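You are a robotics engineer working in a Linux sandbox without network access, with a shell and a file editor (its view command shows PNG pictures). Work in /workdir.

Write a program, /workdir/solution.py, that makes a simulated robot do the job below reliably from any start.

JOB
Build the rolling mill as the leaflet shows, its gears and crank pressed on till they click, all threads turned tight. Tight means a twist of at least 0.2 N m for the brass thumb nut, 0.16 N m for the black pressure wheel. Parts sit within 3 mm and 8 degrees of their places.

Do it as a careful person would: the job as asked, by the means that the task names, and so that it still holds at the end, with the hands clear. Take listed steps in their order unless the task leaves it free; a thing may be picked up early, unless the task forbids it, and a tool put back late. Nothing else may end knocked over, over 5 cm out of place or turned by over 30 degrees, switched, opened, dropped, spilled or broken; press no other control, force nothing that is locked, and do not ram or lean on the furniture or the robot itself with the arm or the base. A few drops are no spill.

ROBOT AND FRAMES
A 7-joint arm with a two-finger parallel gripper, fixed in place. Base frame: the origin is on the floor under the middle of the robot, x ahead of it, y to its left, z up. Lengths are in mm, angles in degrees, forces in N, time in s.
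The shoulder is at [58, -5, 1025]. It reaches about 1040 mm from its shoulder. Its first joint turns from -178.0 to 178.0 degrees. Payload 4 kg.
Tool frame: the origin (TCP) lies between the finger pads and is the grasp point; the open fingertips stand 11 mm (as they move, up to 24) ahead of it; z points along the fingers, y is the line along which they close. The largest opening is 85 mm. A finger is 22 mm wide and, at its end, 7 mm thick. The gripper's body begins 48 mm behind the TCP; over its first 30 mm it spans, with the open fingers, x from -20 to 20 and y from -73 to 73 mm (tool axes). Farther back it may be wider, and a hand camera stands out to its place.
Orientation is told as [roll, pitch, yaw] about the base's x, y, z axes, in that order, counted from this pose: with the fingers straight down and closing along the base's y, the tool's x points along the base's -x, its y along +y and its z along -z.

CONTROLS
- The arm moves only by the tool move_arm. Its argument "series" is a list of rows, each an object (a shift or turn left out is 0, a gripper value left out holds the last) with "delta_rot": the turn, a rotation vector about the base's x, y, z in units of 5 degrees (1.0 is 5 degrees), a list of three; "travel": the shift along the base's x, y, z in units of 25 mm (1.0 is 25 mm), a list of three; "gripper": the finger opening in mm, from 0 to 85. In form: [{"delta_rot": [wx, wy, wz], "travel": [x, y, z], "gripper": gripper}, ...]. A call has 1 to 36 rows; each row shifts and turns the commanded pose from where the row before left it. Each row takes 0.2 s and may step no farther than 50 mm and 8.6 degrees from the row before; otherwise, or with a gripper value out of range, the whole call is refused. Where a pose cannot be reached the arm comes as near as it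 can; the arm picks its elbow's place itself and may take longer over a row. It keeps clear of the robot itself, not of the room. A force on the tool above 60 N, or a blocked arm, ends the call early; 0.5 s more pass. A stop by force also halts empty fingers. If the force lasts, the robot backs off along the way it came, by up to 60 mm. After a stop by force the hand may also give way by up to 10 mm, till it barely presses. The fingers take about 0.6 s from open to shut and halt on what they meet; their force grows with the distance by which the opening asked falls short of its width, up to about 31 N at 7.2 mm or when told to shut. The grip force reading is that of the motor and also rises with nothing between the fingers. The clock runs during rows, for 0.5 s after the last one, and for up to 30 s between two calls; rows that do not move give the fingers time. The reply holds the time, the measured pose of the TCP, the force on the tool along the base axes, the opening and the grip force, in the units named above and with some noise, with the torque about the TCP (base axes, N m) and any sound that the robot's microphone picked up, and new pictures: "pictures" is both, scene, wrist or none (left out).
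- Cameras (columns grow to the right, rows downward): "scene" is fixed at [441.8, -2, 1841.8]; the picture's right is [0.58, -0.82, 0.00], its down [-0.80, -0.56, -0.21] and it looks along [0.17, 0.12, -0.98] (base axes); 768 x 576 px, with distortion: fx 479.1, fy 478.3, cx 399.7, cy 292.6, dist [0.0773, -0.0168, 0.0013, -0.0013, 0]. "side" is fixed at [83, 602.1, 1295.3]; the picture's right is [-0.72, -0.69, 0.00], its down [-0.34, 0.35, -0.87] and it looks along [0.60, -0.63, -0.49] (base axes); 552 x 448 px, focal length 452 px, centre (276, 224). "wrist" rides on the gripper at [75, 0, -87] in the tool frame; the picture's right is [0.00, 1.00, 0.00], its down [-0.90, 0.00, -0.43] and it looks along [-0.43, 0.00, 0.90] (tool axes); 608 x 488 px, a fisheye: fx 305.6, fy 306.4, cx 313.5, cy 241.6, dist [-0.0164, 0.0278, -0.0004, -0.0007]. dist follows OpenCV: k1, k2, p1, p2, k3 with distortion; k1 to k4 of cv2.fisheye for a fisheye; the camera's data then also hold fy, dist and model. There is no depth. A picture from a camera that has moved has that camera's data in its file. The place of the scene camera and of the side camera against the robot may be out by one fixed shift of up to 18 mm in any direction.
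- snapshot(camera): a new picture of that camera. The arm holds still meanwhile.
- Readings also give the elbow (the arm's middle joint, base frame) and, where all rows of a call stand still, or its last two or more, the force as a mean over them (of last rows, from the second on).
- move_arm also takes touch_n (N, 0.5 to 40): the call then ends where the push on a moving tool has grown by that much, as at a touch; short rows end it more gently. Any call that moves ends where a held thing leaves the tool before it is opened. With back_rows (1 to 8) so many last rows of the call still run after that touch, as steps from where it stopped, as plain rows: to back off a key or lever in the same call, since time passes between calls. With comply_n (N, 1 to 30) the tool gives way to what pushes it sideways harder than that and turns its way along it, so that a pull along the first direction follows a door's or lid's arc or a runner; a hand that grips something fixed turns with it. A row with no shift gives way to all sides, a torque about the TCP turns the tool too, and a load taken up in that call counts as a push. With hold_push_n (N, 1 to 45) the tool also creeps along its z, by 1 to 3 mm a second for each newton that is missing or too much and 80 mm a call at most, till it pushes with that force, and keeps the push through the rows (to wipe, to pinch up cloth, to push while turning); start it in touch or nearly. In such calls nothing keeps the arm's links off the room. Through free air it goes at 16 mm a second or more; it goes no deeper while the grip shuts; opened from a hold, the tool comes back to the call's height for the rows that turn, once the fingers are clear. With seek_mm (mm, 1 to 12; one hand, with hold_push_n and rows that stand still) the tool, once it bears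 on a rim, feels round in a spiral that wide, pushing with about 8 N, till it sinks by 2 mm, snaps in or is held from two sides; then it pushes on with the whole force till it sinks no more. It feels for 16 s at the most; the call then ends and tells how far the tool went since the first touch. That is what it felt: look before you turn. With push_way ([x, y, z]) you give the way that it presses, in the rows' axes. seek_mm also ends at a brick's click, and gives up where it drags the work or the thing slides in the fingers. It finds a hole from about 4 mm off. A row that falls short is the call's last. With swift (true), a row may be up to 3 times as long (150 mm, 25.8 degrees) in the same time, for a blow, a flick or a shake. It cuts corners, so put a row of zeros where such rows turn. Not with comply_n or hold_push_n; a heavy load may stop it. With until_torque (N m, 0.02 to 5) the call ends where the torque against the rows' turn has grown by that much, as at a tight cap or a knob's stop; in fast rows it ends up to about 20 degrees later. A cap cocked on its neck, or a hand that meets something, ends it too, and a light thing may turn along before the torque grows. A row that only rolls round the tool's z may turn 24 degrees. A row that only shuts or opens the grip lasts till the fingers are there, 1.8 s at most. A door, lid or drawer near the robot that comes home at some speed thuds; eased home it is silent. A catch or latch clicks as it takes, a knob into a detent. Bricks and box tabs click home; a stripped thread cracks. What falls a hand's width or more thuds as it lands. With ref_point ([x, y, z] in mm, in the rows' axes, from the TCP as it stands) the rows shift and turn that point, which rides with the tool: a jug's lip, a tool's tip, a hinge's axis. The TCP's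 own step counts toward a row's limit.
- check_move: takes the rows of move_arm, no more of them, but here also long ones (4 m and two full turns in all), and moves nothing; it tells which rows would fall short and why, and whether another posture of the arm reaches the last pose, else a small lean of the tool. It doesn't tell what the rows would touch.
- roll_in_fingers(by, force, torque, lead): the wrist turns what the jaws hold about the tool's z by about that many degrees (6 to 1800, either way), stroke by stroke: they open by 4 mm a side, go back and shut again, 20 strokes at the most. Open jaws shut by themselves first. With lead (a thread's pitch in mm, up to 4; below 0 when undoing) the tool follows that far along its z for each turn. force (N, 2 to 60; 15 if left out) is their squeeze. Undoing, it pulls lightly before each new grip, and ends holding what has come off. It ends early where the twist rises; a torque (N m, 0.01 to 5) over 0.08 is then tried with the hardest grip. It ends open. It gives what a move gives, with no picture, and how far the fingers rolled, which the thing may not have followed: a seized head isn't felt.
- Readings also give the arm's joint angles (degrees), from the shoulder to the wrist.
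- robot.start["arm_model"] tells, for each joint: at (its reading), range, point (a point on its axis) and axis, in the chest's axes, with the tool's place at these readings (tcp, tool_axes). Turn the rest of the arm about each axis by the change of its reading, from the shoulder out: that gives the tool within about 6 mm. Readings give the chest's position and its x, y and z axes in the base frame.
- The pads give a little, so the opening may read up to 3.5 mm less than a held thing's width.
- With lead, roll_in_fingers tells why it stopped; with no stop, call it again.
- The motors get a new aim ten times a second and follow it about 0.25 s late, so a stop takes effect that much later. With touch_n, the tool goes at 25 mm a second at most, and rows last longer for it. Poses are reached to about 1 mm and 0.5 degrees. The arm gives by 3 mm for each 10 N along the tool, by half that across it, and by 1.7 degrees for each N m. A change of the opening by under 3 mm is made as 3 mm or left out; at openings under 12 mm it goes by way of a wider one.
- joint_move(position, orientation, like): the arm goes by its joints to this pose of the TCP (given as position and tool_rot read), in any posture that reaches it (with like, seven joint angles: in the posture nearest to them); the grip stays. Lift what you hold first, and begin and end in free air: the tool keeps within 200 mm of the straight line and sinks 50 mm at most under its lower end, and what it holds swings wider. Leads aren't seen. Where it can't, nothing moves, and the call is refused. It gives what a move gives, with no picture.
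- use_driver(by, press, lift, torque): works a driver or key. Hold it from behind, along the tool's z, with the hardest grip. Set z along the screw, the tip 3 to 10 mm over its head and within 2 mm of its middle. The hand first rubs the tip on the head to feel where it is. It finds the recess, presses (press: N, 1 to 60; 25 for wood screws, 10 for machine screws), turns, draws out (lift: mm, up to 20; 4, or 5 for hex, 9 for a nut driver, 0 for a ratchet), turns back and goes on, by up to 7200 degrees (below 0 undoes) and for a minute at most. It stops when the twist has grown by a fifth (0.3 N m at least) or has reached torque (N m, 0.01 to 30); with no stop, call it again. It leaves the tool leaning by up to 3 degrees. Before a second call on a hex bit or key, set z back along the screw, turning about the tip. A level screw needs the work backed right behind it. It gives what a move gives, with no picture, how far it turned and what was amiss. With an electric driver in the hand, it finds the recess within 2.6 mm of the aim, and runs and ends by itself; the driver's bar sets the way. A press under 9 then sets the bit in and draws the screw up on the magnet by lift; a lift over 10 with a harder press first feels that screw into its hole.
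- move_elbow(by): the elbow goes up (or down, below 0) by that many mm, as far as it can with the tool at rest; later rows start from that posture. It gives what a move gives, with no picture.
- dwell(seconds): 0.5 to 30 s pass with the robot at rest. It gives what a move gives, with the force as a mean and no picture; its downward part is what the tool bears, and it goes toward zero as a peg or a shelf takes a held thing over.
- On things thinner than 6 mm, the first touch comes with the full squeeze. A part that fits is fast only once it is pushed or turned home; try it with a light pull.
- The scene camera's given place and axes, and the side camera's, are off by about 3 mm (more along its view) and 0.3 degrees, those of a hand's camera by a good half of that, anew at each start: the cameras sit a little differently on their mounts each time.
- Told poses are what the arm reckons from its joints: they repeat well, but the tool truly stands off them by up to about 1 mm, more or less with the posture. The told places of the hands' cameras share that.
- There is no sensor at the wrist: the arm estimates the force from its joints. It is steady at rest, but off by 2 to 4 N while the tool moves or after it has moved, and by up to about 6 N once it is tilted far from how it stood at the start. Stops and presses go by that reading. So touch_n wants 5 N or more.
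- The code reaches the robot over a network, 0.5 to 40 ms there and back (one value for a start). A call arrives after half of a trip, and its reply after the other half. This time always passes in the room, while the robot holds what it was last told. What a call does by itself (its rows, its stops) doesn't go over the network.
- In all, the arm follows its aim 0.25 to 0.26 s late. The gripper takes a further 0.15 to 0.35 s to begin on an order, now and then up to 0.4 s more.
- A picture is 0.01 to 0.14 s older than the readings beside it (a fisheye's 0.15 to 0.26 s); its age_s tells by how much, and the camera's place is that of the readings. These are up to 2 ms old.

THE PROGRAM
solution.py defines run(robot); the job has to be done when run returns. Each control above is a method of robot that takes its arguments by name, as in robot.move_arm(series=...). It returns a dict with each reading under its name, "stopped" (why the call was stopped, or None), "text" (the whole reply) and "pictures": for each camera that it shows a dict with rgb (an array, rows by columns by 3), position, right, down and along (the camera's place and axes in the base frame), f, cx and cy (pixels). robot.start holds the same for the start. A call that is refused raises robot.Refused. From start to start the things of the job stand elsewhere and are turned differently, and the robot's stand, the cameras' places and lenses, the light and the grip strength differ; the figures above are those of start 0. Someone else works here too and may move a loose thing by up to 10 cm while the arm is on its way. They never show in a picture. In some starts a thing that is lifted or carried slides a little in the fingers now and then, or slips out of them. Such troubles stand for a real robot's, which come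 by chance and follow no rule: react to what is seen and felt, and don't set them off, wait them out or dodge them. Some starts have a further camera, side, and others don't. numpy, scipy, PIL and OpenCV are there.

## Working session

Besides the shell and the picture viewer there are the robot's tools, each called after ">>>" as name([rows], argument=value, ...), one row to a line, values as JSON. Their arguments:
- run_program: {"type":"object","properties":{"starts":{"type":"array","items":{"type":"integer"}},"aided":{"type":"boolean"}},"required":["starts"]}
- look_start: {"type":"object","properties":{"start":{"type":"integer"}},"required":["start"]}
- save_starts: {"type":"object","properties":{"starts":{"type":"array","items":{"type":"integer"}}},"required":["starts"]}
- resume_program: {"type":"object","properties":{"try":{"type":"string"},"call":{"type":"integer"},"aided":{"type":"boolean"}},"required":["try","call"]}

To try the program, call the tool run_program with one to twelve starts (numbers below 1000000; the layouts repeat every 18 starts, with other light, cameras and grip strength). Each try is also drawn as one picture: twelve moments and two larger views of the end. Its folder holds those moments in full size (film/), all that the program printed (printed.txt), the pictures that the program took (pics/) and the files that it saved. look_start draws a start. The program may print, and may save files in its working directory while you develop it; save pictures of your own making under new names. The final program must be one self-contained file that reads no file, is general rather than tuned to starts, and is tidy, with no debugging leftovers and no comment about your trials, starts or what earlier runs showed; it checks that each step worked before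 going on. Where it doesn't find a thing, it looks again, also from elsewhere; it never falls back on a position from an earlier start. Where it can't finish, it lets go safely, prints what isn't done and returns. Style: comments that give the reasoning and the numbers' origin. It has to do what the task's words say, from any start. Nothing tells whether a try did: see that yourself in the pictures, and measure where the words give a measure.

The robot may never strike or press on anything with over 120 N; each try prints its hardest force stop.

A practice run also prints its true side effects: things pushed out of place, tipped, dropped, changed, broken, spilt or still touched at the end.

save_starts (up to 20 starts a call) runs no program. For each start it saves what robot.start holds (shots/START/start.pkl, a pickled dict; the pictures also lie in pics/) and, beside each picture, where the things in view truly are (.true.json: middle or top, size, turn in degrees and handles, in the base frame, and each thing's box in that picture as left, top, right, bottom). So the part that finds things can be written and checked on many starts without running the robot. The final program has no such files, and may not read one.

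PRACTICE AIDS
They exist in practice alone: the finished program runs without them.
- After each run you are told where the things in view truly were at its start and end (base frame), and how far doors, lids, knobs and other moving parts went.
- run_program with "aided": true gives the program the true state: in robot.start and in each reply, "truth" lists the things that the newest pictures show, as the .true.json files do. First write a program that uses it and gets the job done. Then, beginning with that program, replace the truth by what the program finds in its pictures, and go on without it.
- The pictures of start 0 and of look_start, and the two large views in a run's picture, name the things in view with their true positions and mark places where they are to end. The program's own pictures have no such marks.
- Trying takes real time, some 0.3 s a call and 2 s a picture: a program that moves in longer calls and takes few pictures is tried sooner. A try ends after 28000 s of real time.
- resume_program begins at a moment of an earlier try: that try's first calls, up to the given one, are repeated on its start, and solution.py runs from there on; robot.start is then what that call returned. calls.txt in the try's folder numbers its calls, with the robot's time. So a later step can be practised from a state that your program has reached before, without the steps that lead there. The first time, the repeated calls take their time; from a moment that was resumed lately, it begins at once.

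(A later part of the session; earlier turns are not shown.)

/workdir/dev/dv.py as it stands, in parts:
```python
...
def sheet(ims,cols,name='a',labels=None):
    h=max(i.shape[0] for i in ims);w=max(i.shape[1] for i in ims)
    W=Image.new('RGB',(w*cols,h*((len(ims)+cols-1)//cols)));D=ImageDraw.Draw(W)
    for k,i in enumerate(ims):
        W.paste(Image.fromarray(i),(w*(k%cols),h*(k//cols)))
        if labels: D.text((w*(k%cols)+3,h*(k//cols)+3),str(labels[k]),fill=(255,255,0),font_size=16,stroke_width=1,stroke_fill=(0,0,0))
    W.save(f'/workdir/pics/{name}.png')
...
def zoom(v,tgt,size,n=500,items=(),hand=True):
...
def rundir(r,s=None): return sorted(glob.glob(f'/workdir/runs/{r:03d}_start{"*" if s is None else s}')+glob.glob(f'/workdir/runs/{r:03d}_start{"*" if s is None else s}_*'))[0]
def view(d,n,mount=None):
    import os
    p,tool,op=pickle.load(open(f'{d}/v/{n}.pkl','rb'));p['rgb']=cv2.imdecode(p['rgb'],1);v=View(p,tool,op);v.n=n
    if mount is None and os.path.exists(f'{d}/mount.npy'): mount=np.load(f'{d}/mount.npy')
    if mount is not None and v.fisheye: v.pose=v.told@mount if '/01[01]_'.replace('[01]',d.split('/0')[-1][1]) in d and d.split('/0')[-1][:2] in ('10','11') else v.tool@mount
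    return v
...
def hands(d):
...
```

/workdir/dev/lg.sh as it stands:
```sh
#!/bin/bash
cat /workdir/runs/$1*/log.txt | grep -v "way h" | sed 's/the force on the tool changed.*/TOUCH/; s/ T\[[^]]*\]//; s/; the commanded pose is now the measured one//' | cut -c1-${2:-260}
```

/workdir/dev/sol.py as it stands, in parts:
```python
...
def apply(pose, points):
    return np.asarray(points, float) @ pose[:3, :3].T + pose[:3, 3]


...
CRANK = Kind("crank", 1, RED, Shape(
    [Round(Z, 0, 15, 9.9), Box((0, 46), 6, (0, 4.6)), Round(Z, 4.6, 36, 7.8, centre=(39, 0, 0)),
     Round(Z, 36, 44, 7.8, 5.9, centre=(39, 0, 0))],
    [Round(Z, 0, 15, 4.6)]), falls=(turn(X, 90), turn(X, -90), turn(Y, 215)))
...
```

View /workdir/runs/022_start7/film.png

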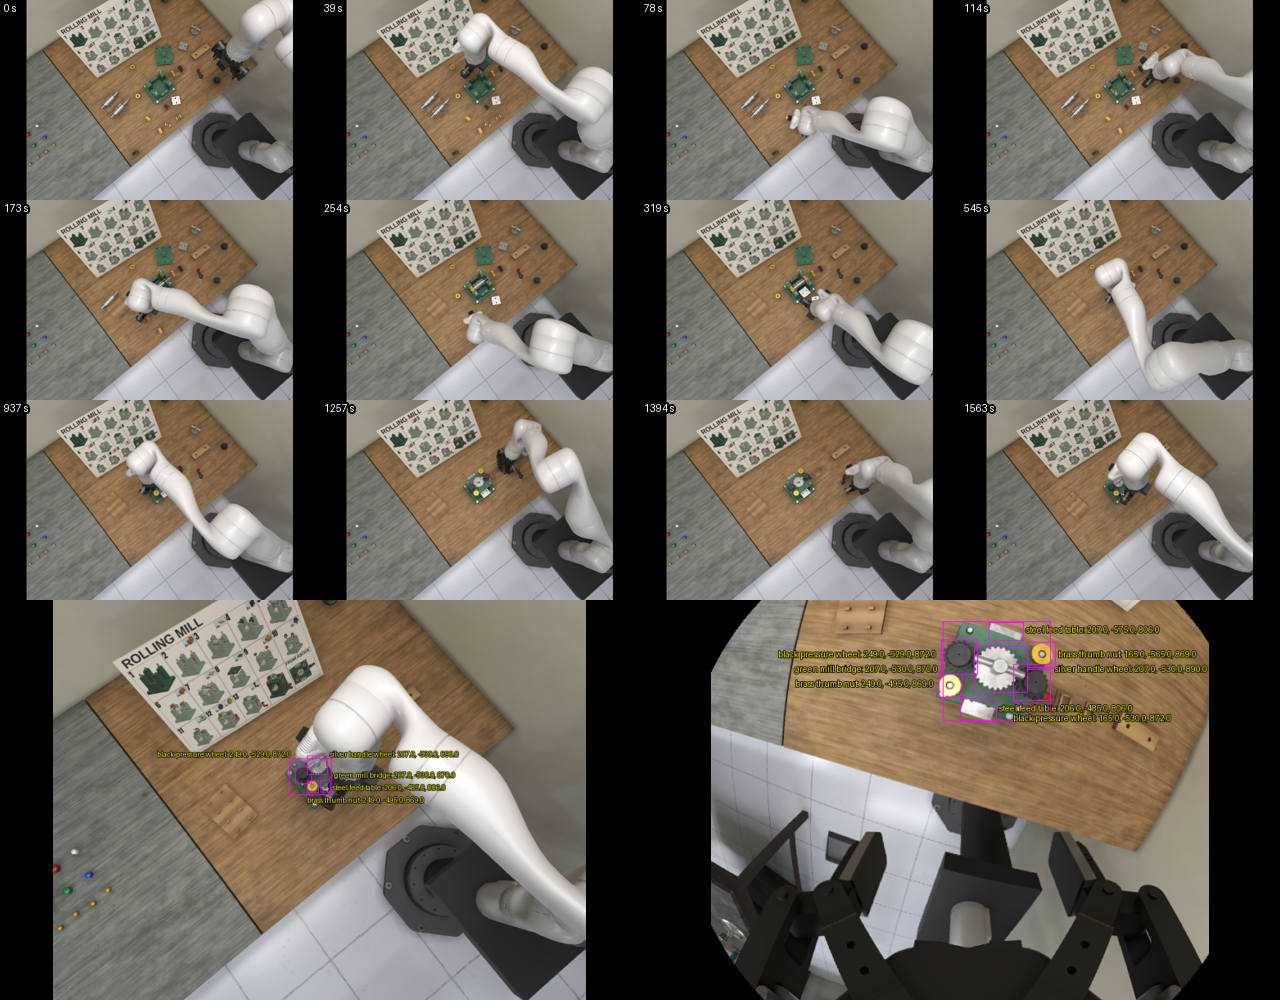

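```bash
cd /workdir/dev; ./lg.sh 022_start6 250 | grep -B22 -A14 "TROUBLE.*blocked"; grep -B0 "blocked" ../runs/022_start6/log.txt | head -1
```

```text
   audit []
  #75 t196 move n6 g=50.0 p[420.7 522.9 804.0] F[0.4 -2.2 0.0] o50.0 g0.2 j[40 60 -36 70 -49] 
  #76 t198 move n3 touch_n=7 p[420.4 522.9 775.2] F[2.0 -1.1 1.0] o50.0 g0.1 j[38 62 -37 66 -48] 
  #77 t199 move n4 pic g=0.0 p[420.4 522.9 775.4] F[1.9 -1.1 1.0] o33.6 g44.7 j[38 62 -37 66 -48] 
  view 36
hand grip 36
  #78 t200 move n3 p[420.4 522.3 805.4] F[1.6 -1.5 -5.3] o33.6 g44.7 j[39 60 -36 70 -49] 
  #79 t205 move n22 pic p[546.2 273.3 885.0] F[0.6 -0.3 -4.0] o33.6 g45.0 j[48 77 -36 70 -48] 
  view 37
frame [-0.03 -0.11  0.  ] 0.69
hand hover 37
  #80 t207 move n3 p[546.3 273.7 876.5] F[0.5 -0.0 -3.8] o33.2 g44.4 j[47 78 -36 69 -48] 
  #81 t209 move n3 touch_n=7 p[546.0 274.0 841.7] F[0.4 0.4 -4.2] o33.2 g45.3 j[47 80 -39 66 -47] 
   short -0.3
  #82 t210 move n3 g=39.6 p[546.0 274.0 841.7] F[0.4 0.4 -1.4] o39.9 g0.1 j[47 80 -39 66 -47] 
  #83 t212 move n3 p[546.3 274.0 881.8] F[-1.6 0.7 -0.1] o39.9 g0.1 j[48 77 -36 70 -48] 
  #84 t218 move n26 pic g=85.0 p[482.6 183.5 872.7] F[-0.5 1.9 1.0] o85.0 g0.1 j[7 112 -9 32 104] 
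  view 38
CHECK short roller 38 [0.97] [0.4  0.75 0.  ] 0.4 0.65
== ck 84 upper bearing real 377s cpu 32s
ROUTE upper bearing 5.2 True w 15 [ 0.    0.   34.47] [ 0.  0. -1.] gripcost 0.41 
  #85 t222 move n14 pic g=31.0 p[469.5 276.6 898.1] F[-6.2 -43.7 -1.9] o31.1 g0.0 j[26 85 -10 66 38] stops so far: 1 | stopped in row 14: the arm was blocked (hand on something outside)
TROUBLE a move ended early: stopped in row 14: the arm was blocked (hand on something outside)
  #86 t223 move n3 p[469.5 276.2 937.2] F[2.1 -0.1 1.3] o31.1 g0.1 j[25 82 -9 70 38] stops so far: 1
== ck 86 upper bearing real 384s cpu 32s
ROUTE upper bearing 5.2 True w 15 [ 0.    0.   34.47] [ 0.  0. -1.] gripcost 0.41 
  #87 t225 move n6 pic g=31.0 p[465.5 322.4 900.0] F[1.1 -0.3 0.7] o31.1 g0.1 j[21 85 -14 61 41] stops so far: 1
  view 39
seen 39 [ 0.02 -0.29  0.  ] [-0.48] 0.72 1.0
   audit []
  #88 t228 move n9 g=31.0 p[493.4 389.3 787.7] F[1.7 0.3 -0.4] o31.1 g0.1 j[19 76 -18 55 37] stops so far: 1
  #89 t229 move n3 touch_n=7 p[493.1 388.5 772.5] F[0.4 -0.3 0.6] o31.1 g0.0 j[18 76 -18 53 37] stops so far: 1
  #90 t231 move n4 pic g=0.0 p[493.1 388.6 772.6] F[0.3 -0.4 0.6] o14.7 g44.4 j[18 76 -18 53 37] stops so far: 1
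  view 40
hand grip 40
  #91 t232 move n3 p[493.6 388.6 802.7] F[0.2 -0.7 0.0] o14.7 g45.1 j[18 75 -17 56 36] stops so far: 1
  #92 t235 move n13 pic p[516.8 302.6 896.9] F[0.8 0.5 1.8] o14.7 g45.1 j[26 78 -18 65 26] stops so far: 1
  #85 t222 move n14 pic g=31.0 p[469.5 276.6 898.1] F[-6.2 -43.7 -1.9] T[0.13 0.41 -0.23] o31.1 g0.0 j[26 85 -10 66 38] stops so far: 1 | stopped in row 14: the arm was blocked (hand on something outside); the commanded pose is now the measured one
```

```bash
cd /workdir/dev; ./lg.sh 022_start7 330 | sed -n '/ck.*crank/,$p' | grep -v "view\|audit\|hand " | grep -E "ROUTE|seen|short|left|seek|SLID|TROUBLE|frame|g=0" | cut -c1-330
```

```text
ROUTE crank 13.1 False w 15.6 [39.    0.   42.46] [ 0.  0. -1.] gripcost 0.00 
seen 98 [-0.36  0.22  0.  ] [0.15] 0.71 0.9318181818181818
  #270 t1293 move n4 pic g=0.0 p[-19.6 -474.3 782.6] F[0.8 -2.2 1.0] o15.7 g37.7 j[14 99 -14 40 38] 
ROUTE crank 9.0 True w 19.8 [-9.23  2.47 25.16] [ 0.74 -0.2  -0.64] gripcost 1.14 
seen 100 [0.48 0.42 0.  ] [-0.52] 0.71 0.8636363636363636
  #279 t1314 move n4 pic g=0.0 p[12.5 -402.5 764.6] F[0.5 -1.4 -0.5] o19.6 g37.5 j[46 126 46 13 35] 
frame [-0.17  0.13  0.  ] 0.59
   short 12.9
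  #286 t1343 move n5 hold_push_n=24 seek_mm=3 push_way=[1.0 -0.0 -0.0] p[105.5 -532.0 806.8] F[-8.3 -1.9 -1.0] o19.6 g37.6 j[-15 71 -20 70 105] the tool went since the first touch: [2.1, 0.3, 2.2] | stopped in row 5: it sank and bears again, or is held from two sides
   left 8.5 [8.52 0.6  3.87]
   short 8.4
  #290 t1353 move n5 hold_push_n=24 seek_mm=3 push_way=[1.0 -0.0 -0.0] p[106.0 -530.3 807.4] F[-7.1 -2.9 -1.2] o19.6 g38.2 j[-14 73 -20 68 103] the tool went since the first touch: [0.4, 1.8, 0.4] | stopped in row 5: it sank and bears again, or is held from two sides
   left 8.0 [ 8.02 -1.1   4.47]
frame [-0.45  0.04  0.  ] 0.6
SLID crank 3.6
   short 9.2
  #296 t1377 move n5 hold_push_n=32 seek_mm=5 push_way=[1.0 -0.0 -0.0] p[105.5 -532.6 805.5] F[-7.4 -2.3 -2.2] o19.6 g38.1 j[-17 68 -21 73 106] the tool went since the first touch: [0.6, -1.1, 0.4]
   left 8.5 [8.52 1.2  2.57]
TROUBLE the crank does not go in
ROUTE crank 9.0 True w 19.8 [-6.95  4.01 25.92] [ 0.61 -0.35 -0.71] gripcost 1.10 
seen 104 [0.01 1.32 0.  ] [-0.79] 0.73 0.8636363636363636
  #305 t1404 move n4 pic g=0.0 p[11.4 -403.2 765.4] F[1.5 -1.3 1.1] o19.6 g37.9 j[24 115 43 36 35] 
frame [-0.23  0.92  0.  ] 0.72
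   short 11.2
  #312 t1432 move n5 hold_push_n=24 seek_mm=3 push_way=[1.0 -0.0 -0.0] p[103.0 -536.8 803.5] F[-7.9 -2.7 0.6] o19.6 g37.9 j[-14 46 -23 97 95] the tool went since the first touch: [0.8, -2.8, 0.5]
   left 10.3 [10.32  3.87  3.07]
frame [-0.19  0.8   0.  ] 0.73
   short 10.7
  #318 t1446 move n5 hold_push_n=32 seek_mm=5 push_way=[1.0 -0.0 -0.0] p[103.5 -534.1 803.9] F[-7.7 -2.1 -0.4] o19.6 g37.9 j[-14 52 -23 91 95] the tool went since the first touch: [1.1, 0.3, 1.2] | stopped in row 5: it sank and bears again, or is held from two sides
   left 9.8 [9.82 1.17 3.47]
TROUBLE the crank does not go in
ROUTE crank 9.1 True w 19.8 [-6.79  3.92 26.68] [ 0.56 -0.32 -0.77] gripcost 1.08 
seen 108 [0.47 3.36 0.  ] [-10.52] 0.76 0.8818181818181818
  #329 t1474 move n4 pic g=0.0 p[10.8 -401.9 766.1] F[0.3 -1.9 -0.7] o19.6 g37.6 j[19 109 34 42 40] 
frame [-0.27  0.89  0.  ] 0.7
SLID crank 2.0
   short 10.8
  #336 t1493 move n5 hold_push_n=24 seek_mm=3 push_way=[1.0 -0.0 -0.0] p[102.5 -533.9 802.8] F[-7.3 -3.5 -0.7] o19.6 g38.0 j[-16 54 -26 90 97] the tool went since the first touch: [0.5, -0.9, 1.0] | stopped in row 5: it sank and bears again, or is held from two sides
   left 10.2 [10.22  1.7   3.64]
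frame [-0.33  0.6   0.  ] 0.72
   short 18.7
  #342 t1505 move n5 hold_push_n=32 seek_mm=5 push_way=[1.0 -0.0 -0.0] p[110.2 -534.8 804.9] F[-17.5 -2.8 0.7] o20.0 g37.8 j[-14 52 -22 91 94] the tool went since the first touch: [16.0, -1.8, 4.7] | stopped in row 5: it sank and bears again, or is held from two sides
   left 2.5 [2.52 2.59 5.74]
   short 2.5
  #344 t1514 move n5 hold_push_n=32 seek_mm=5 push_way=[1.0 -0.0 -0.0] p[111.2 -534.5 805.4] F[-8.4 -3.7 -0.9] o20.0 g37.9 j[-13 53 -22 90 92] the tool went since the first touch: [0.9, 0.6, 0.8] | stopped in row 5: it sank and bears again, or is held from two sides
   left 1.5 [1.52 2.29 6.24]
TROUBLE the crank does not go in
ROUTE crank 9.1 True w 19.8 [-8.27  4.78 25.16] [ 0.66 -0.38 -0.64] gripcost 1.14 
seen 112 [-1.6   0.35  0.  ] [-5.87] 0.73 0.9363636363636364
  #353 t1538 move n4 pic g=0.0 p[12.5 -401.9 764.5] F[-0.4 0.1 -0.3] o19.6 g37.7 j[21 101 31 54 35] 
frame [0.01 0.82 0.  ] 0.73
   short 15.4
  #360 t1553 move n5 hold_push_n=24 seek_mm=3 push_way=[1.0 -0.0 -0.0] p[116.2 -534.3 803.2] F[-10.4 -3.9 0.7] o19.6 g38.0 j[-9 49 -25 94 94] the tool went since the first touch: [17.2, -0.2, 0.9] | heard: snap | stopped in row 5: it sank and bears again, or is held from two sides
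   left -2.0 [-1.98  0.4   1.12]
```

```bash
cd /workdir/dev; for d in ../runs/02[02]_start*; do [ -f $d/log.txt ] && echo "$(basename $d) $(sed -n '/ck.*brass gear/,$p' $d/log.txt | grep -E "ROUTE.*True|   short|   left" | sed 's/ROUTE \([a-z]*\).*\] \[\(.*\)\] gripc.*/\n   \1 [\2]/' | tr -s ' ' | tr '\n' ' ' | sed 's/ \(brass\|black\|crank\)/\n   \1/g')"; done | grep -v "start27\|start34" | cut -c1-150
```

```text
020_start1  
   brass [-0.26 0. 0.97]  short 0.2  left -3.6 [-3.63 -0.68 1.57]  
   black [-0.26 0. 0.97]  short -0.1  left -1.9 [-1.93 -0.2 0.7 ]  
   crank [ 0.77 0. -0.64]  short 1.3  left 0.1 [ 0.06 -0.25 0.49] 
020_start16  
   brass [-0.26 0. 0.97]  short 0.5  left -4.1 [-4.1 0.48 0.88]  
   black [-0.26 0. 0.97]  short -0.1  left -2.9 [-2.89 0.28 0.5 ]  
   crank [ 0.82 0. -0.57]  short 1.2  left -0.2 [-0.24 0.57 0.13] 
020_start2  
   brass [-0.26 0. 0.97]  short 1.0  left -3.8 [-3.76 -1.06 1.66]  
   black [-0.26 0. 0.97]  short 0.2  left -2.1 [-2.1 -0.39 0.8 ]  
   crank [ 0.77 0. -0.64]  short 0.7  left 0.2 [ 0.22 2.04 -0.57] 
020_start4  
   brass [-0.26 0. 0.97]  short 0.3  left -3.1 [-3.06 -0.27 1.16]  
   black [-0.26 0. 0.97]  short 0.1  left -1.8 [-1.77 0. 1. ]  
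   crank [ 0.57 0. -0.82]  
   crank [ 0.74 -0.2 -0.64]  
   crank [ 0.55 0.15 -0.82]  short 2.1  left 0.5 [ 0.54 -0.47 1.61] 
020_start5  
   brass [-0.26 0. 0.97]  short 0.4  left -1.9 [-1.91 -0.7 1.17]  
   black [-0.34 0. -0.94]  short 0.3  left -1.3 [-1.34 -0.89 0.4 ]  
   crank [ 0.71 0.41 -0.57]  short 1.1  left 0.3 [ 0.29 -0.92 0.96] 
020_start9  
   brass [-0.26 0. 0.97]  short -0.6  left -2.6 [-2.63 -0.39 0.65]  
   black [-0.26 0. 0.97]  short -0.5  left -3.0 [-3.04 0.48 1.4 ]  
   crank [ 0.79 0.21 -0.57]  short 0.9  left -0.4 [-0.44 -0.95 0.57] 
022_start10  
   brass [-0.26 0. 0.97]  short 1.2  left -1.3 [-1.28 -0.41 0.96]  
   black [-0.26 0. 0.97]  short 0.8  left -1.2 [-1.23 -0.2 1. ]  
   crank [ 0.64 0. -0.77]  short 1.4  left 0.5 [ 0.47 -0.36 0.49] 
022_start11  
   brass [-0.26 0. 0.97]  short 0.3  left -1.0 [-0.99 -0.86 1.27]  
   black [-0.26 0. 0.97]  short 0.4  left -2.7 [-2.68 -0.56 1. ]  
   crank [ 0.61 0.35 -0.71]  short 2.5  left 0.9 [ 0.9 -0.6 0.98] 
022_start12  
   brass [-0.26 0. 0.97]  short 0.1  left -2.0 [-1.95 -0.18 0.85]  
   black [-0.26 0. 0.97]  short 0.8  left -1.2 [-1.23 -0.46 0.3 ]  
   crank [ 0.56 -0.32 -0.77]  short 1.4  left 0.5 [ 0.47 -0.26 0.75] 
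022_start13  
   brass [-0.26 0. 0.97]  short 0.4  left -3.0 [-3.03 -0.38 1.15]  
   black [-0.26 0. 0.97]  short 0.6  left -2.2 [-2.16 -0.4 0.9 ]  
   crank [ 0.77 0. -0.64]  short 0.9  left 0.6 [ 0.6 -0.06 -0.2 ] 
022_start15  
   brass [-0.26 0. 0.97]  short 0.0  left -4.3 [-4.27 0.02 0.84]  
   black [-0.26 0. 0.97]  short 0.2  left -1.9 [-1.88 -0. 0.6 ]  
   crank [ 0.77 0. -0.64]  short 1.4  left 0.1 [ 0.1 -0.33 0.74] 
022_start17  
   brass [-0.26 0. 0.97]  short 0.7  left -3.2 [-3.15 -0.41 0.8 ]  
   black [-0.42 0. -0.91]  short 1.0  left -2.9 [-2.87 -1.68 1.42]  
   crank [ 0.66 0.38 -0.64]  short 0.4  left -0.2 [-0.2 -2.75 0.89] 
022_start3  
   brass [-0.26 0. 0.97]  short 0.6  left -3.2 [-3.21 -0.31 1.36]  
   black [-0.26 0. 0.97]  short 0.1  left -1.8 [-1.78 -0.48 0.01]  
   crank [ 0.87 0. -0.5 ]  short 0.7  left 0.2 [ 0.17 -1.04 -0.16] 
022_start6  
   brass [-0.26 0. 0.97]  short -0.1  left -1.3 [-1.35 -0.12 0.65]  
   black [-0.26 0. 0.97]  short -0.0  left -1.9 [-1.89 -0.33 0.9 ]  
   crank [ 0.77 0. -0.64]  short 0.8  left -0.3 [-0.26 0.56 1.93] 
022_start7  
   brass [-0.26 0. 0.97]  short 0.5  left -5.1 [-5.06 -0.24 1.05]  
   black [-0.26 0. 0.97]  short 0.4  left -1.6 [-1.63 0.17 0.6 ]  
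   crank [ 0.74 -0.2 -0.64]  short 12.9  left 8.5 [8.52 0.6 3.87]  short 8.4  left 8.0 [ 8.02 -1.1 4.47]  short 9.2  left 8.5 [8.52 1.2 2.57]  
   crank [ 0.61 -0.35 -0.71]  short 11.2  left 10.3 [10.32 3.87 3.07]  short 10.7  left 9.8 [9.82 1.17 3.47]  
   crank [ 0.56 -0.32 -0.77]  short 10.8  left 10.2 [10.22 1.7 3.64]  short 18.7  left 2.5 [2.52 2.59 5.74]  short 2.5  left 1.5 [1.52 2.29 6.24]  
   crank [ 0.66 -0.38 -0.64]  short 15.4  left -2.0 [-1.98 0.4 1.12] 
022_start8  
   brass [-0.26 0. 0.97]  short -0.1  left -4.4 [-4.35 0.27 1.17]  
   black [-0.26 0. 0.97]  short 0.5  left -2.4 [-2.36 -0.38 0.8 ]  
   crank [ 0.77 0. -0.64]  short -0.2  left -0.9 [-0.95 3.15 -0.32] 
```

```bash
cd /workdir/dev; cat > t3.py <<'E'
from dv import *
d=rundir(22,7);ims=[];lab=[]
for k,a,b,I,e in hands(d):
    if k is CRANK:
        for v in ([a] if a.n not in lab else [])+[b]:
            p=v.tool@I;ims.append(zoom(v,apply(p,[12,0,10]),100,400,[(k.shape,p)]));lab.append(v.n)
sheet(ims,4,labels=lab)
E
python3 t3.py
```

```text
(no output)
```

View /workdir/pics/a.png

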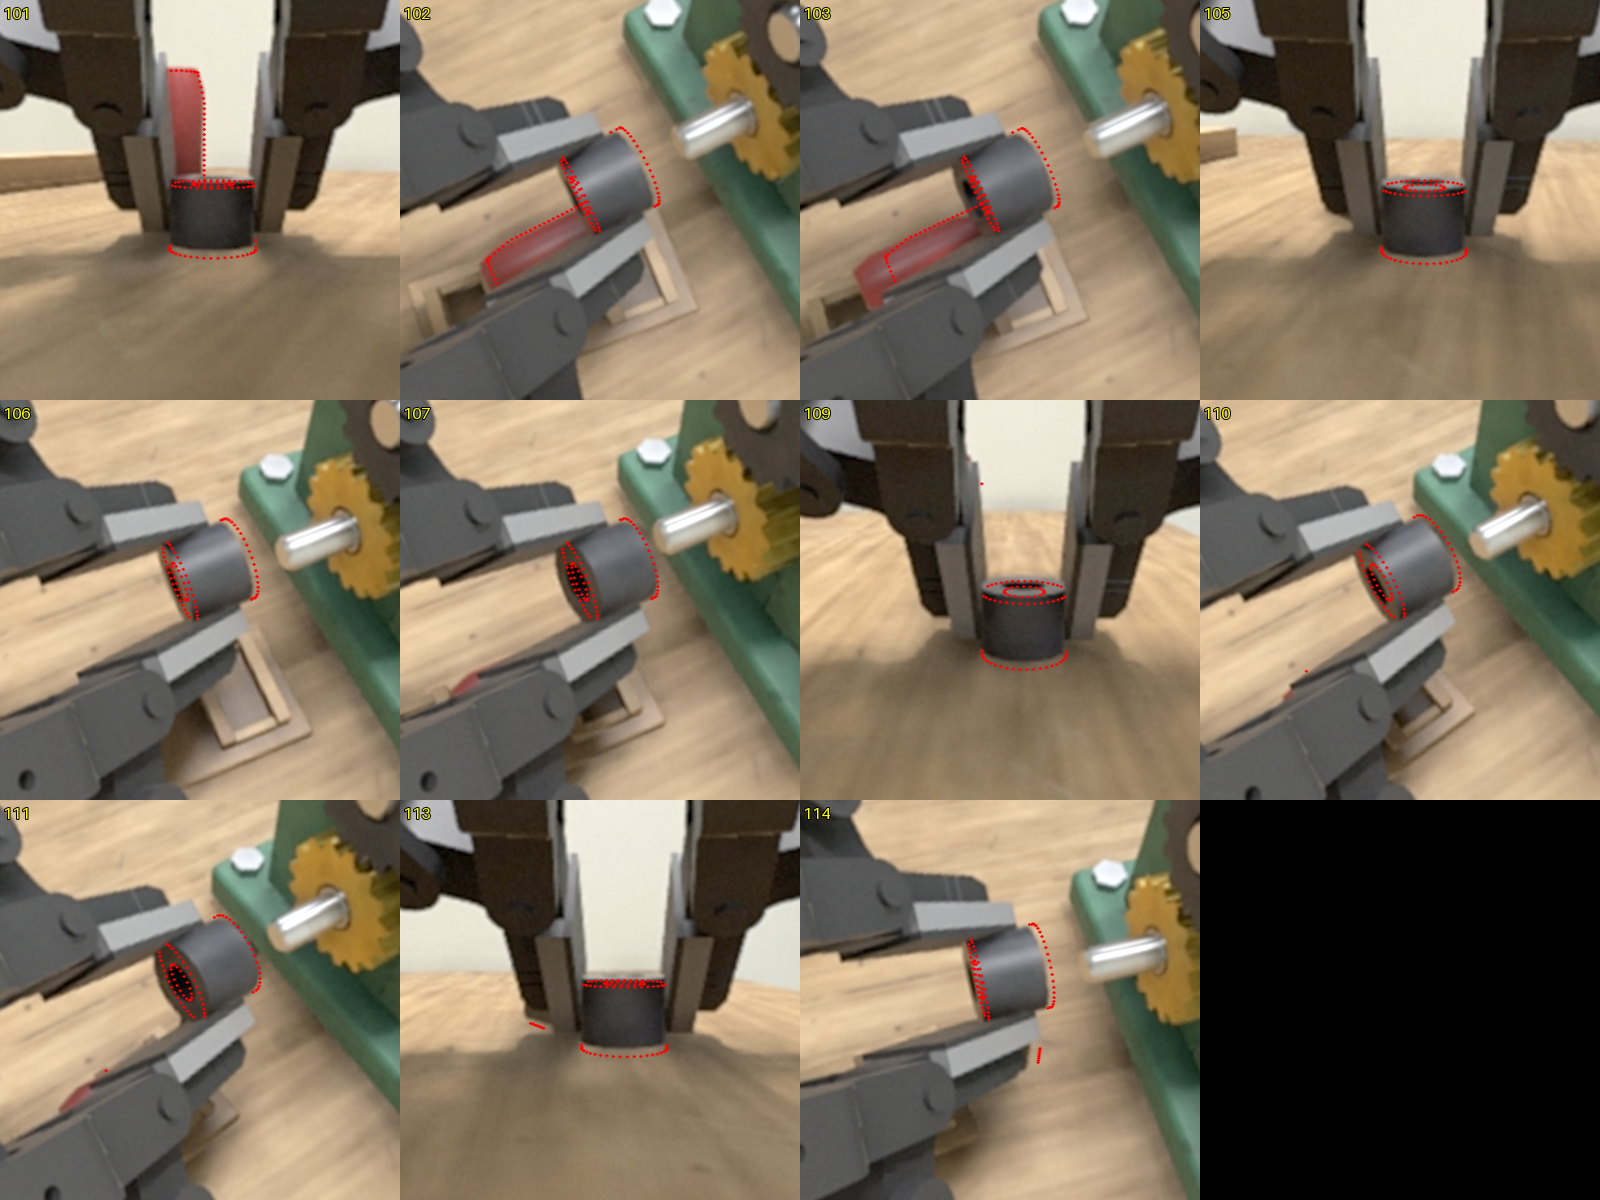

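```bash
cd /workdir/dev; for d in ../runs/02[02]_start*; do echo "$(basename $d) $(grep '^mill' $d/log.txt | cut -c1-70)"; grep -B8 '^mill' $d/log.txt | grep "touch_n" | sed 's/ T\[[^]]*\]//; s/the force on the tool//' | cut -c1-200; done
```

```text
020_start1 mill [546.03 274.06 739.68] rise 1.064971524356224 missing []
  #16 t55 move n1 touch_n=8 p[649.0 -68.4 768.8] F[1.2 0.4 4.2] o0.0 g28.2 j[37 74 -37 60 24] 
  #17 t57 move n8 touch_n=6 p[649.2 -68.3 763.9] F[1.7 0.7 4.6] o0.0 g28.3 j[37 74 -37 59 24] stopped in row 6:  changed by as much as was asked; the commanded pose now lies on the row's line, as far 
020_start16 mill [679.94 156.72 739.18] rise 2.2378861503310645 missing ['pressure
  #16 t54 move n1 touch_n=8 p[569.9 418.5 768.2] F[-0.3 -0.4 3.7] o0.0 g27.4 j[-6 52 6 64 -3] 
  #17 t56 move n8 touch_n=6 p[569.5 418.4 763.4] F[0.3 -1.1 3.8] o0.0 g27.2 j[-6 52 6 64 -3] stopped in row 6:  changed by as much as was asked; the commanded pose now lies on the row's line, as far a
020_start2 mill [546.53 273.89 739.88] rise 2.999707619398805 missing []
  #17 t60 move n1 touch_n=8 p[266.7 365.1 768.7] F[0.3 0.3 1.2] o0.0 g30.7 j[4 112 -6 30 5] 
  #18 t61 move n8 touch_n=6 p[266.6 364.9 764.1] F[-0.3 0.8 2.5] o0.0 g30.7 j[4 112 -6 29 6] stopped in row 5:  changed by as much as was asked; the commanded pose now lies on the row's line, as far a
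020_start27 mill [616.91 132.34 739.38] rise -0.960983711771064 missing ['pressure
  #16 t55 move n1 touch_n=8 p[616.8 400.7 770.6] F[0.5 0.8 0.4] o0.0 g31.7 j[24 42 -23 72 9] 
  #17 t57 move n8 touch_n=6 p[617.2 400.6 763.6] F[-0.6 0.9 0.5] o0.0 g31.0 j[23 42 -23 72 9] stopped in row 8:  changed by as much as was asked; the commanded pose now lies on the row's line, as far 
020_start34 mill [680.18 157.62 738.88] rise -1.0270985772173162 missing ['pressur
  #16 t58 move n1 touch_n=8 p[570.5 419.2 770.7] F[0.8 1.8 -0.9] o0.0 g28.6 j[25 53 -25 67 13] 
  #17 t60 move n8 touch_n=6 p[570.6 419.1 763.1] F[1.0 -0.2 1.6] o0.0 g28.5 j[25 53 -25 66 13] stopped in row 6:  changed by as much as was asked; the commanded pose now lies on the row's line, as far
020_start4 mill [511.31 238.94 740.08] rise 0.6146027014342508 missing []
  #17 t58 move n1 touch_n=8 p[554.2 431.2 770.6] F[1.9 0.2 -0.9] o0.0 g23.8 j[10 54 -10 64 5] 
  #18 t59 move n8 touch_n=6 p[554.0 431.0 764.3] F[1.4 0.1 0.3] o0.0 g23.6 j[10 54 -10 63 5] stopped in row 7:  changed by as much as was asked; the commanded pose now lies on the row's line, as far a
020_start5 mill [652.47 238.76 739.88] rise 1.0269907124123847 missing []
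  #16 t63 move n1 touch_n=8 p[369.4 382.6 769.7] F[0.7 0.4 -2.5] o0.0 g31.5 j[0 97 0 39 0] 
  #17 t65 move n8 touch_n=6 p[369.8 383.2 764.1] F[1.1 0.1 -3.0] o0.0 g30.5 j[0 97 0 38 0] stopped in row 6:  changed by as much as was asked; the commanded pose now lies on the row's line, as far alo
020_start9 mill [616.96 132.5  738.78] rise 0.10129153713648975 missing ['pressur
  #16 t59 move n1 touch_n=8 p[613.9 404.0 769.6] F[0.8 1.2 -1.4] o0.0 g31.8 j[25 42 -25 73 10] 
  #17 t61 move n8 touch_n=6 p[614.2 404.2 763.0] F[0.6 0.9 -1.5] o0.0 g32.1 j[25 42 -24 72 10] stopped in row 8:  changed by as much as was asked; the commanded pose now lies on the row's line, as far
022_start10 mill [511.14 309.89 739.58] rise 0.53435464141171 missing []
  #16 t58 move n1 touch_n=8 p[449.2 132.1 769.7] F[0.1 2.5 4.1] o0.0 g31.8 j[10 114 -14 29 13] 
  #17 t59 move n8 touch_n=6 p[449.4 132.4 763.8] F[-0.7 2.1 3.7] o0.0 g31.5 j[10 114 -14 28 13] stopped in row 6:  changed by as much as was asked; the commanded pose now lies on the row's line, as fa
022_start11 mill [617.33 274.31 739.18] rise 2.0153953778130926 missing []
  #16 t58 move n1 touch_n=8 p[386.0 283.4 767.5] F[0.2 1.4 0.5] o0.0 g30.4 j[20 110 -24 33 22] 
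  #17 t59 move n8 touch_n=6 p[386.2 283.5 763.4] F[0.5 1.3 2.4] o0.0 g30.2 j[19 110 -24 33 22] stopped in row 5:  changed by as much as was asked; the commanded pose now lies on the row's line, as far
022_start12 mill [580.02  56.81 739.48] rise 2.9399717483893255 missing []
  #16 t56 move n1 touch_n=8 p[482.1 -281.4 767.5] F[-0.3 -0.8 0.4] o0.0 g33.6 j[22 94 -24 43 20] 
  #17 t57 move n8 touch_n=6 p[482.5 -281.4 763.7] F[-1.0 -1.1 0.5] o0.0 g33.7 j[22 94 -24 43 20] stopped in row 5:  changed by as much as was asked; the commanded pose now lies on the row's line, as f
022_start13 mill [546.58 203.21 739.58] rise -1.8323762729971804 missing []
  #17 t58 move n1 touch_n=8 p[730.2 -102.1 771.8] F[-0.2 1.2 2.1] o0.0 g25.5 j[19 45 -18 70 8] 
  #18 t60 move n8 touch_n=6 p[730.3 -101.6 763.8] F[0.2 0.2 2.8] o0.0 g24.4 j[20 46 -20 70 9] stopped in row 8:  changed by as much as was asked; the commanded pose now lies on the row's line, as far 
022_start15 mill [440.1  380.09 739.78] rise 1.759305893639862 missing []
  #17 t54 move n1 touch_n=8 p[326.2 252.2 768.9] F[0.8 -0.3 1.2] o0.0 g25.9 j[8 122 -11 24 11] 
  #18 t56 move n8 touch_n=6 p[326.8 252.8 764.0] F[1.1 -1.1 1.7] o0.0 g25.2 j[8 122 -11 23 11] stopped in row 6:  changed by as much as was asked; the commanded pose now lies on the row's line, as far
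022_start17 mill [652.7  238.13 739.58] rise -0.5524451757798943 missing []
  #16 t57 move n1 touch_n=8 p[414.4 269.6 770.8] F[2.0 0.6 -0.3] o0.0 g24.9 j[17 107 -20 35 18] 
  #17 t58 move n8 touch_n=6 p[415.5 270.0 763.8] F[1.1 1.0 -0.4] o0.0 g24.6 j[16 107 -20 34 18] stopped in row 7:  changed by as much as was asked; the commanded pose now lies on the row's line, as fa
022_start3 mill [581.29 238.66 739.18] rise 2.09479630918986 missing ['long rolle
  #17 t61 move n1 touch_n=8 p[374.8 221.5 768.4] F[-0.8 0.7 -0.6] o0.0 g30.3 j[6 119 -9 25 9] 
  #18 t62 move n8 touch_n=6 p[374.8 221.1 763.4] F[-0.3 0.9 0.1] o0.0 g30.8 j[6 119 -9 24 9] stopped in row 5:  changed by as much as was asked; the commanded pose now lies on the row's line, as far a
022_start6 mill [545.99 273.89 738.28] rise -0.12423919825243956 missing []
  #16 t51 move n1 touch_n=8 p[580.1 474.2 769.2] F[-0.2 -0.2 -0.7] o0.0 g35.7 j[28 33 -28 78 9] 
  #17 t53 move n8 touch_n=6 p[580.1 474.2 762.5] F[-0.2 -0.7 -0.1] o0.0 g35.5 j[28 33 -28 77 9] stopped in row 7:  changed by as much as was asked; the commanded pose now lies on the row's line, as fa
022_start7 mill [ 206.45 -529.12  739.48] rise 0.09902509341600307 missing []
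  #16 t50 move n1 touch_n=8 p[72.6 -370.8 770.0] F[-0.1 -1.4 0.6] o0.0 g28.3 j[2 121 -2 24 2] 
  #17 t52 move n8 touch_n=6 p[72.8 -370.8 763.7] F[1.1 -2.1 1.6] o0.0 g28.7 j[2 121 -2 23 2] stopped in row 6:  changed by as much as was asked; the commanded pose now lies on the row's line, as far a
022_start8 mill [546.55 272.99 739.68] rise -0.2026523983795414 missing []
  #16 t54 move n1 touch_n=8 p[732.8 -35.1 770.9] F[-0.3 0.4 -0.1] o0.0 g27.4 j[35 47 -34 73 15] 
  #17 t57 move n8 touch_n=6 p[733.1 -35.4 763.9] F[-0.2 1.0 0.5] o0.0 g27.6 j[35 48 -34 72 15] stopped in row 8:  changed by as much as was asked; the commanded pose now lies on the row's line, as far
```

```bash
cd /workdir/dev; cat > t3.py <<'E'
from dv import *
ims=[];lab=[]
d=rundir(22,7)
for k,a,b,I,e in hands(d):
    if k is CRANK and a.n not in lab:
        p=a.tool@I;v=view(d,a.n-1);ims.append(zoom(v,apply(p,[12,0,10]),110,400,[(k.shape,p)]));lab.append(a.n)
for s in (3,6,8,10,11,12,13,15):
  d=rundir(22,s)
  for k,a,b,I,e in hands(d):
    if k is CRANK:
        p=a.tool@I;ims.append(zoom(a,apply(p,[12,0,10]),100,400,[(k.shape,p)]));lab.append((s,a.n))
sheet(ims,4,labels=lab)
E
python3 t3.py;  ./lg.sh 022_start7 200 | sed -n '/#268 /,/#286 /p'
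```

```text
  #268 t1289 move n7 g=31.6 p[-19.6 -474.4 813.3] F[1.8 -3.6 -1.4] o32.0 g0.0 j[15 98 -13 45 38] 
  #269 t1291 move n3 touch_n=7 p[-19.6 -474.3 782.5] F[0.8 -2.5 -0.0] o32.0 g0.1 j[14 99 -14 40 38] 
  #270 t1293 move n4 pic g=0.0 p[-19.6 -474.3 782.6] F[0.8 -2.2 1.0] o15.7 g37.7 j[14 99 -14 40 38] 
  view 99
hand grip 99
  #271 t1294 move n3 p[-19.2 -474.7 812.2] F[1.6 -2.9 -4.6] o15.7 g38.1 j[15 98 -13 44 37] 
  #272 t1297 move n11 p[-26.6 -430.8 802.7] F[1.3 -1.8 -2.3] o15.7 g38.2 j[24 107 -22 40 12] 
  #273 t1299 move n3 touch_n=7 p[-26.0 -430.8 782.4] F[0.4 -1.0 2.2] o15.7 g37.7 j[22 108 -24 37 13] 
  #274 t1300 move n3 g=21.7 p[-26.7 -430.4 781.5] F[1.6 -1.5 1.1] o22.0 g0.1 j[22 108 -24 37 13] 
  #275 t1301 move n3 p[-26.6 -431.0 821.9] F[1.3 -2.4 -3.5] o22.0 g0.0 j[25 106 -21 42 11] 
== ck 275 crank real 2444s cpu 77s
ROUTE crank 9.0 True w 19.8 [-9.23  2.47 25.16] [ 0.74 -0.2  -0.64] gripcost 1.14 
  #276 t1303 move n7 pic g=35.8 p[1.9 -345.9 812.9] F[2.1 -2.5 -1.8] o36.0 g0.1 j[21 123 -20 31 20] 
  view 100
seen 100 [0.48 0.42 0.  ] [-0.52] 0.71 0.8636363636363636
   audit []
  #277 t1309 move n26 g=35.8 p[12.9 -402.6 813.3] F[1.0 -2.3 -1.9] o36.0 g0.1 j[46 127 47 20 40] 
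  #278 t1312 move n4 touch_n=7 p[12.5 -402.5 764.6] F[0.5 -1.4 -0.7] o36.0 g0.0 j[46 126 46 13 35] 
  #279 t1314 move n4 pic g=0.0 p[12.5 -402.5 764.6] F[0.5 -1.4 -0.5] o19.6 g37.5 j[46 126 46 13 35] 
  view 101
hand grip 101
  #280 t1315 move n3 p[11.8 -402.1 795.0] F[0.8 -3.4 -5.4] o19.6 g38.0 j[46 127 47 16 38] 
  #281 t1320 move n23 pic p[84.3 -532.9 807.8] F[1.7 -1.5 7.7] o19.6 g38.5 j[-16 65 -22 77 107] 
  view 102
frame [-0.17  0.13  0.  ] 0.59
hand hover 102
  #282 t1322 move n3 p[90.5 -533.1 806.0] F[0.4 -2.3 7.9] o19.6 g37.6 j[-17 66 -22 76 107] 
  #283 t1323 move n3 touch_n=7 p[102.0 -532.3 804.4] F[3.5 -2.2 2.8] o19.6 g37.5 j[-17 67 -22 76 107] stopped in row 1: TOUCH
  #284 t1324 move n1 p[97.1 -532.6 804.2] F[4.0 -1.8 5.1] o19.6 g38.3 j[-17 66 -22 76 107] 
  #285 t1325 move n3 touch_n=7 p[101.2 -532.5 804.4] F[1.3 -1.6 1.2] o19.6 g37.7 j[-17 67 -22 76 107] stopped in row 1: TOUCH
   short 12.9
  #286 t1343 move n5 hold_push_n=24 seek_mm=3 push_way=[1.0 -0.0 -0.0] p[105.5 -532.0 806.8] F[-8.3 -1.9 -1.0] o19.6 g37.6 j[-15 71 -20 70 105] the tool went since the first touch: [2.1, 0.3, 2.2] | s
```

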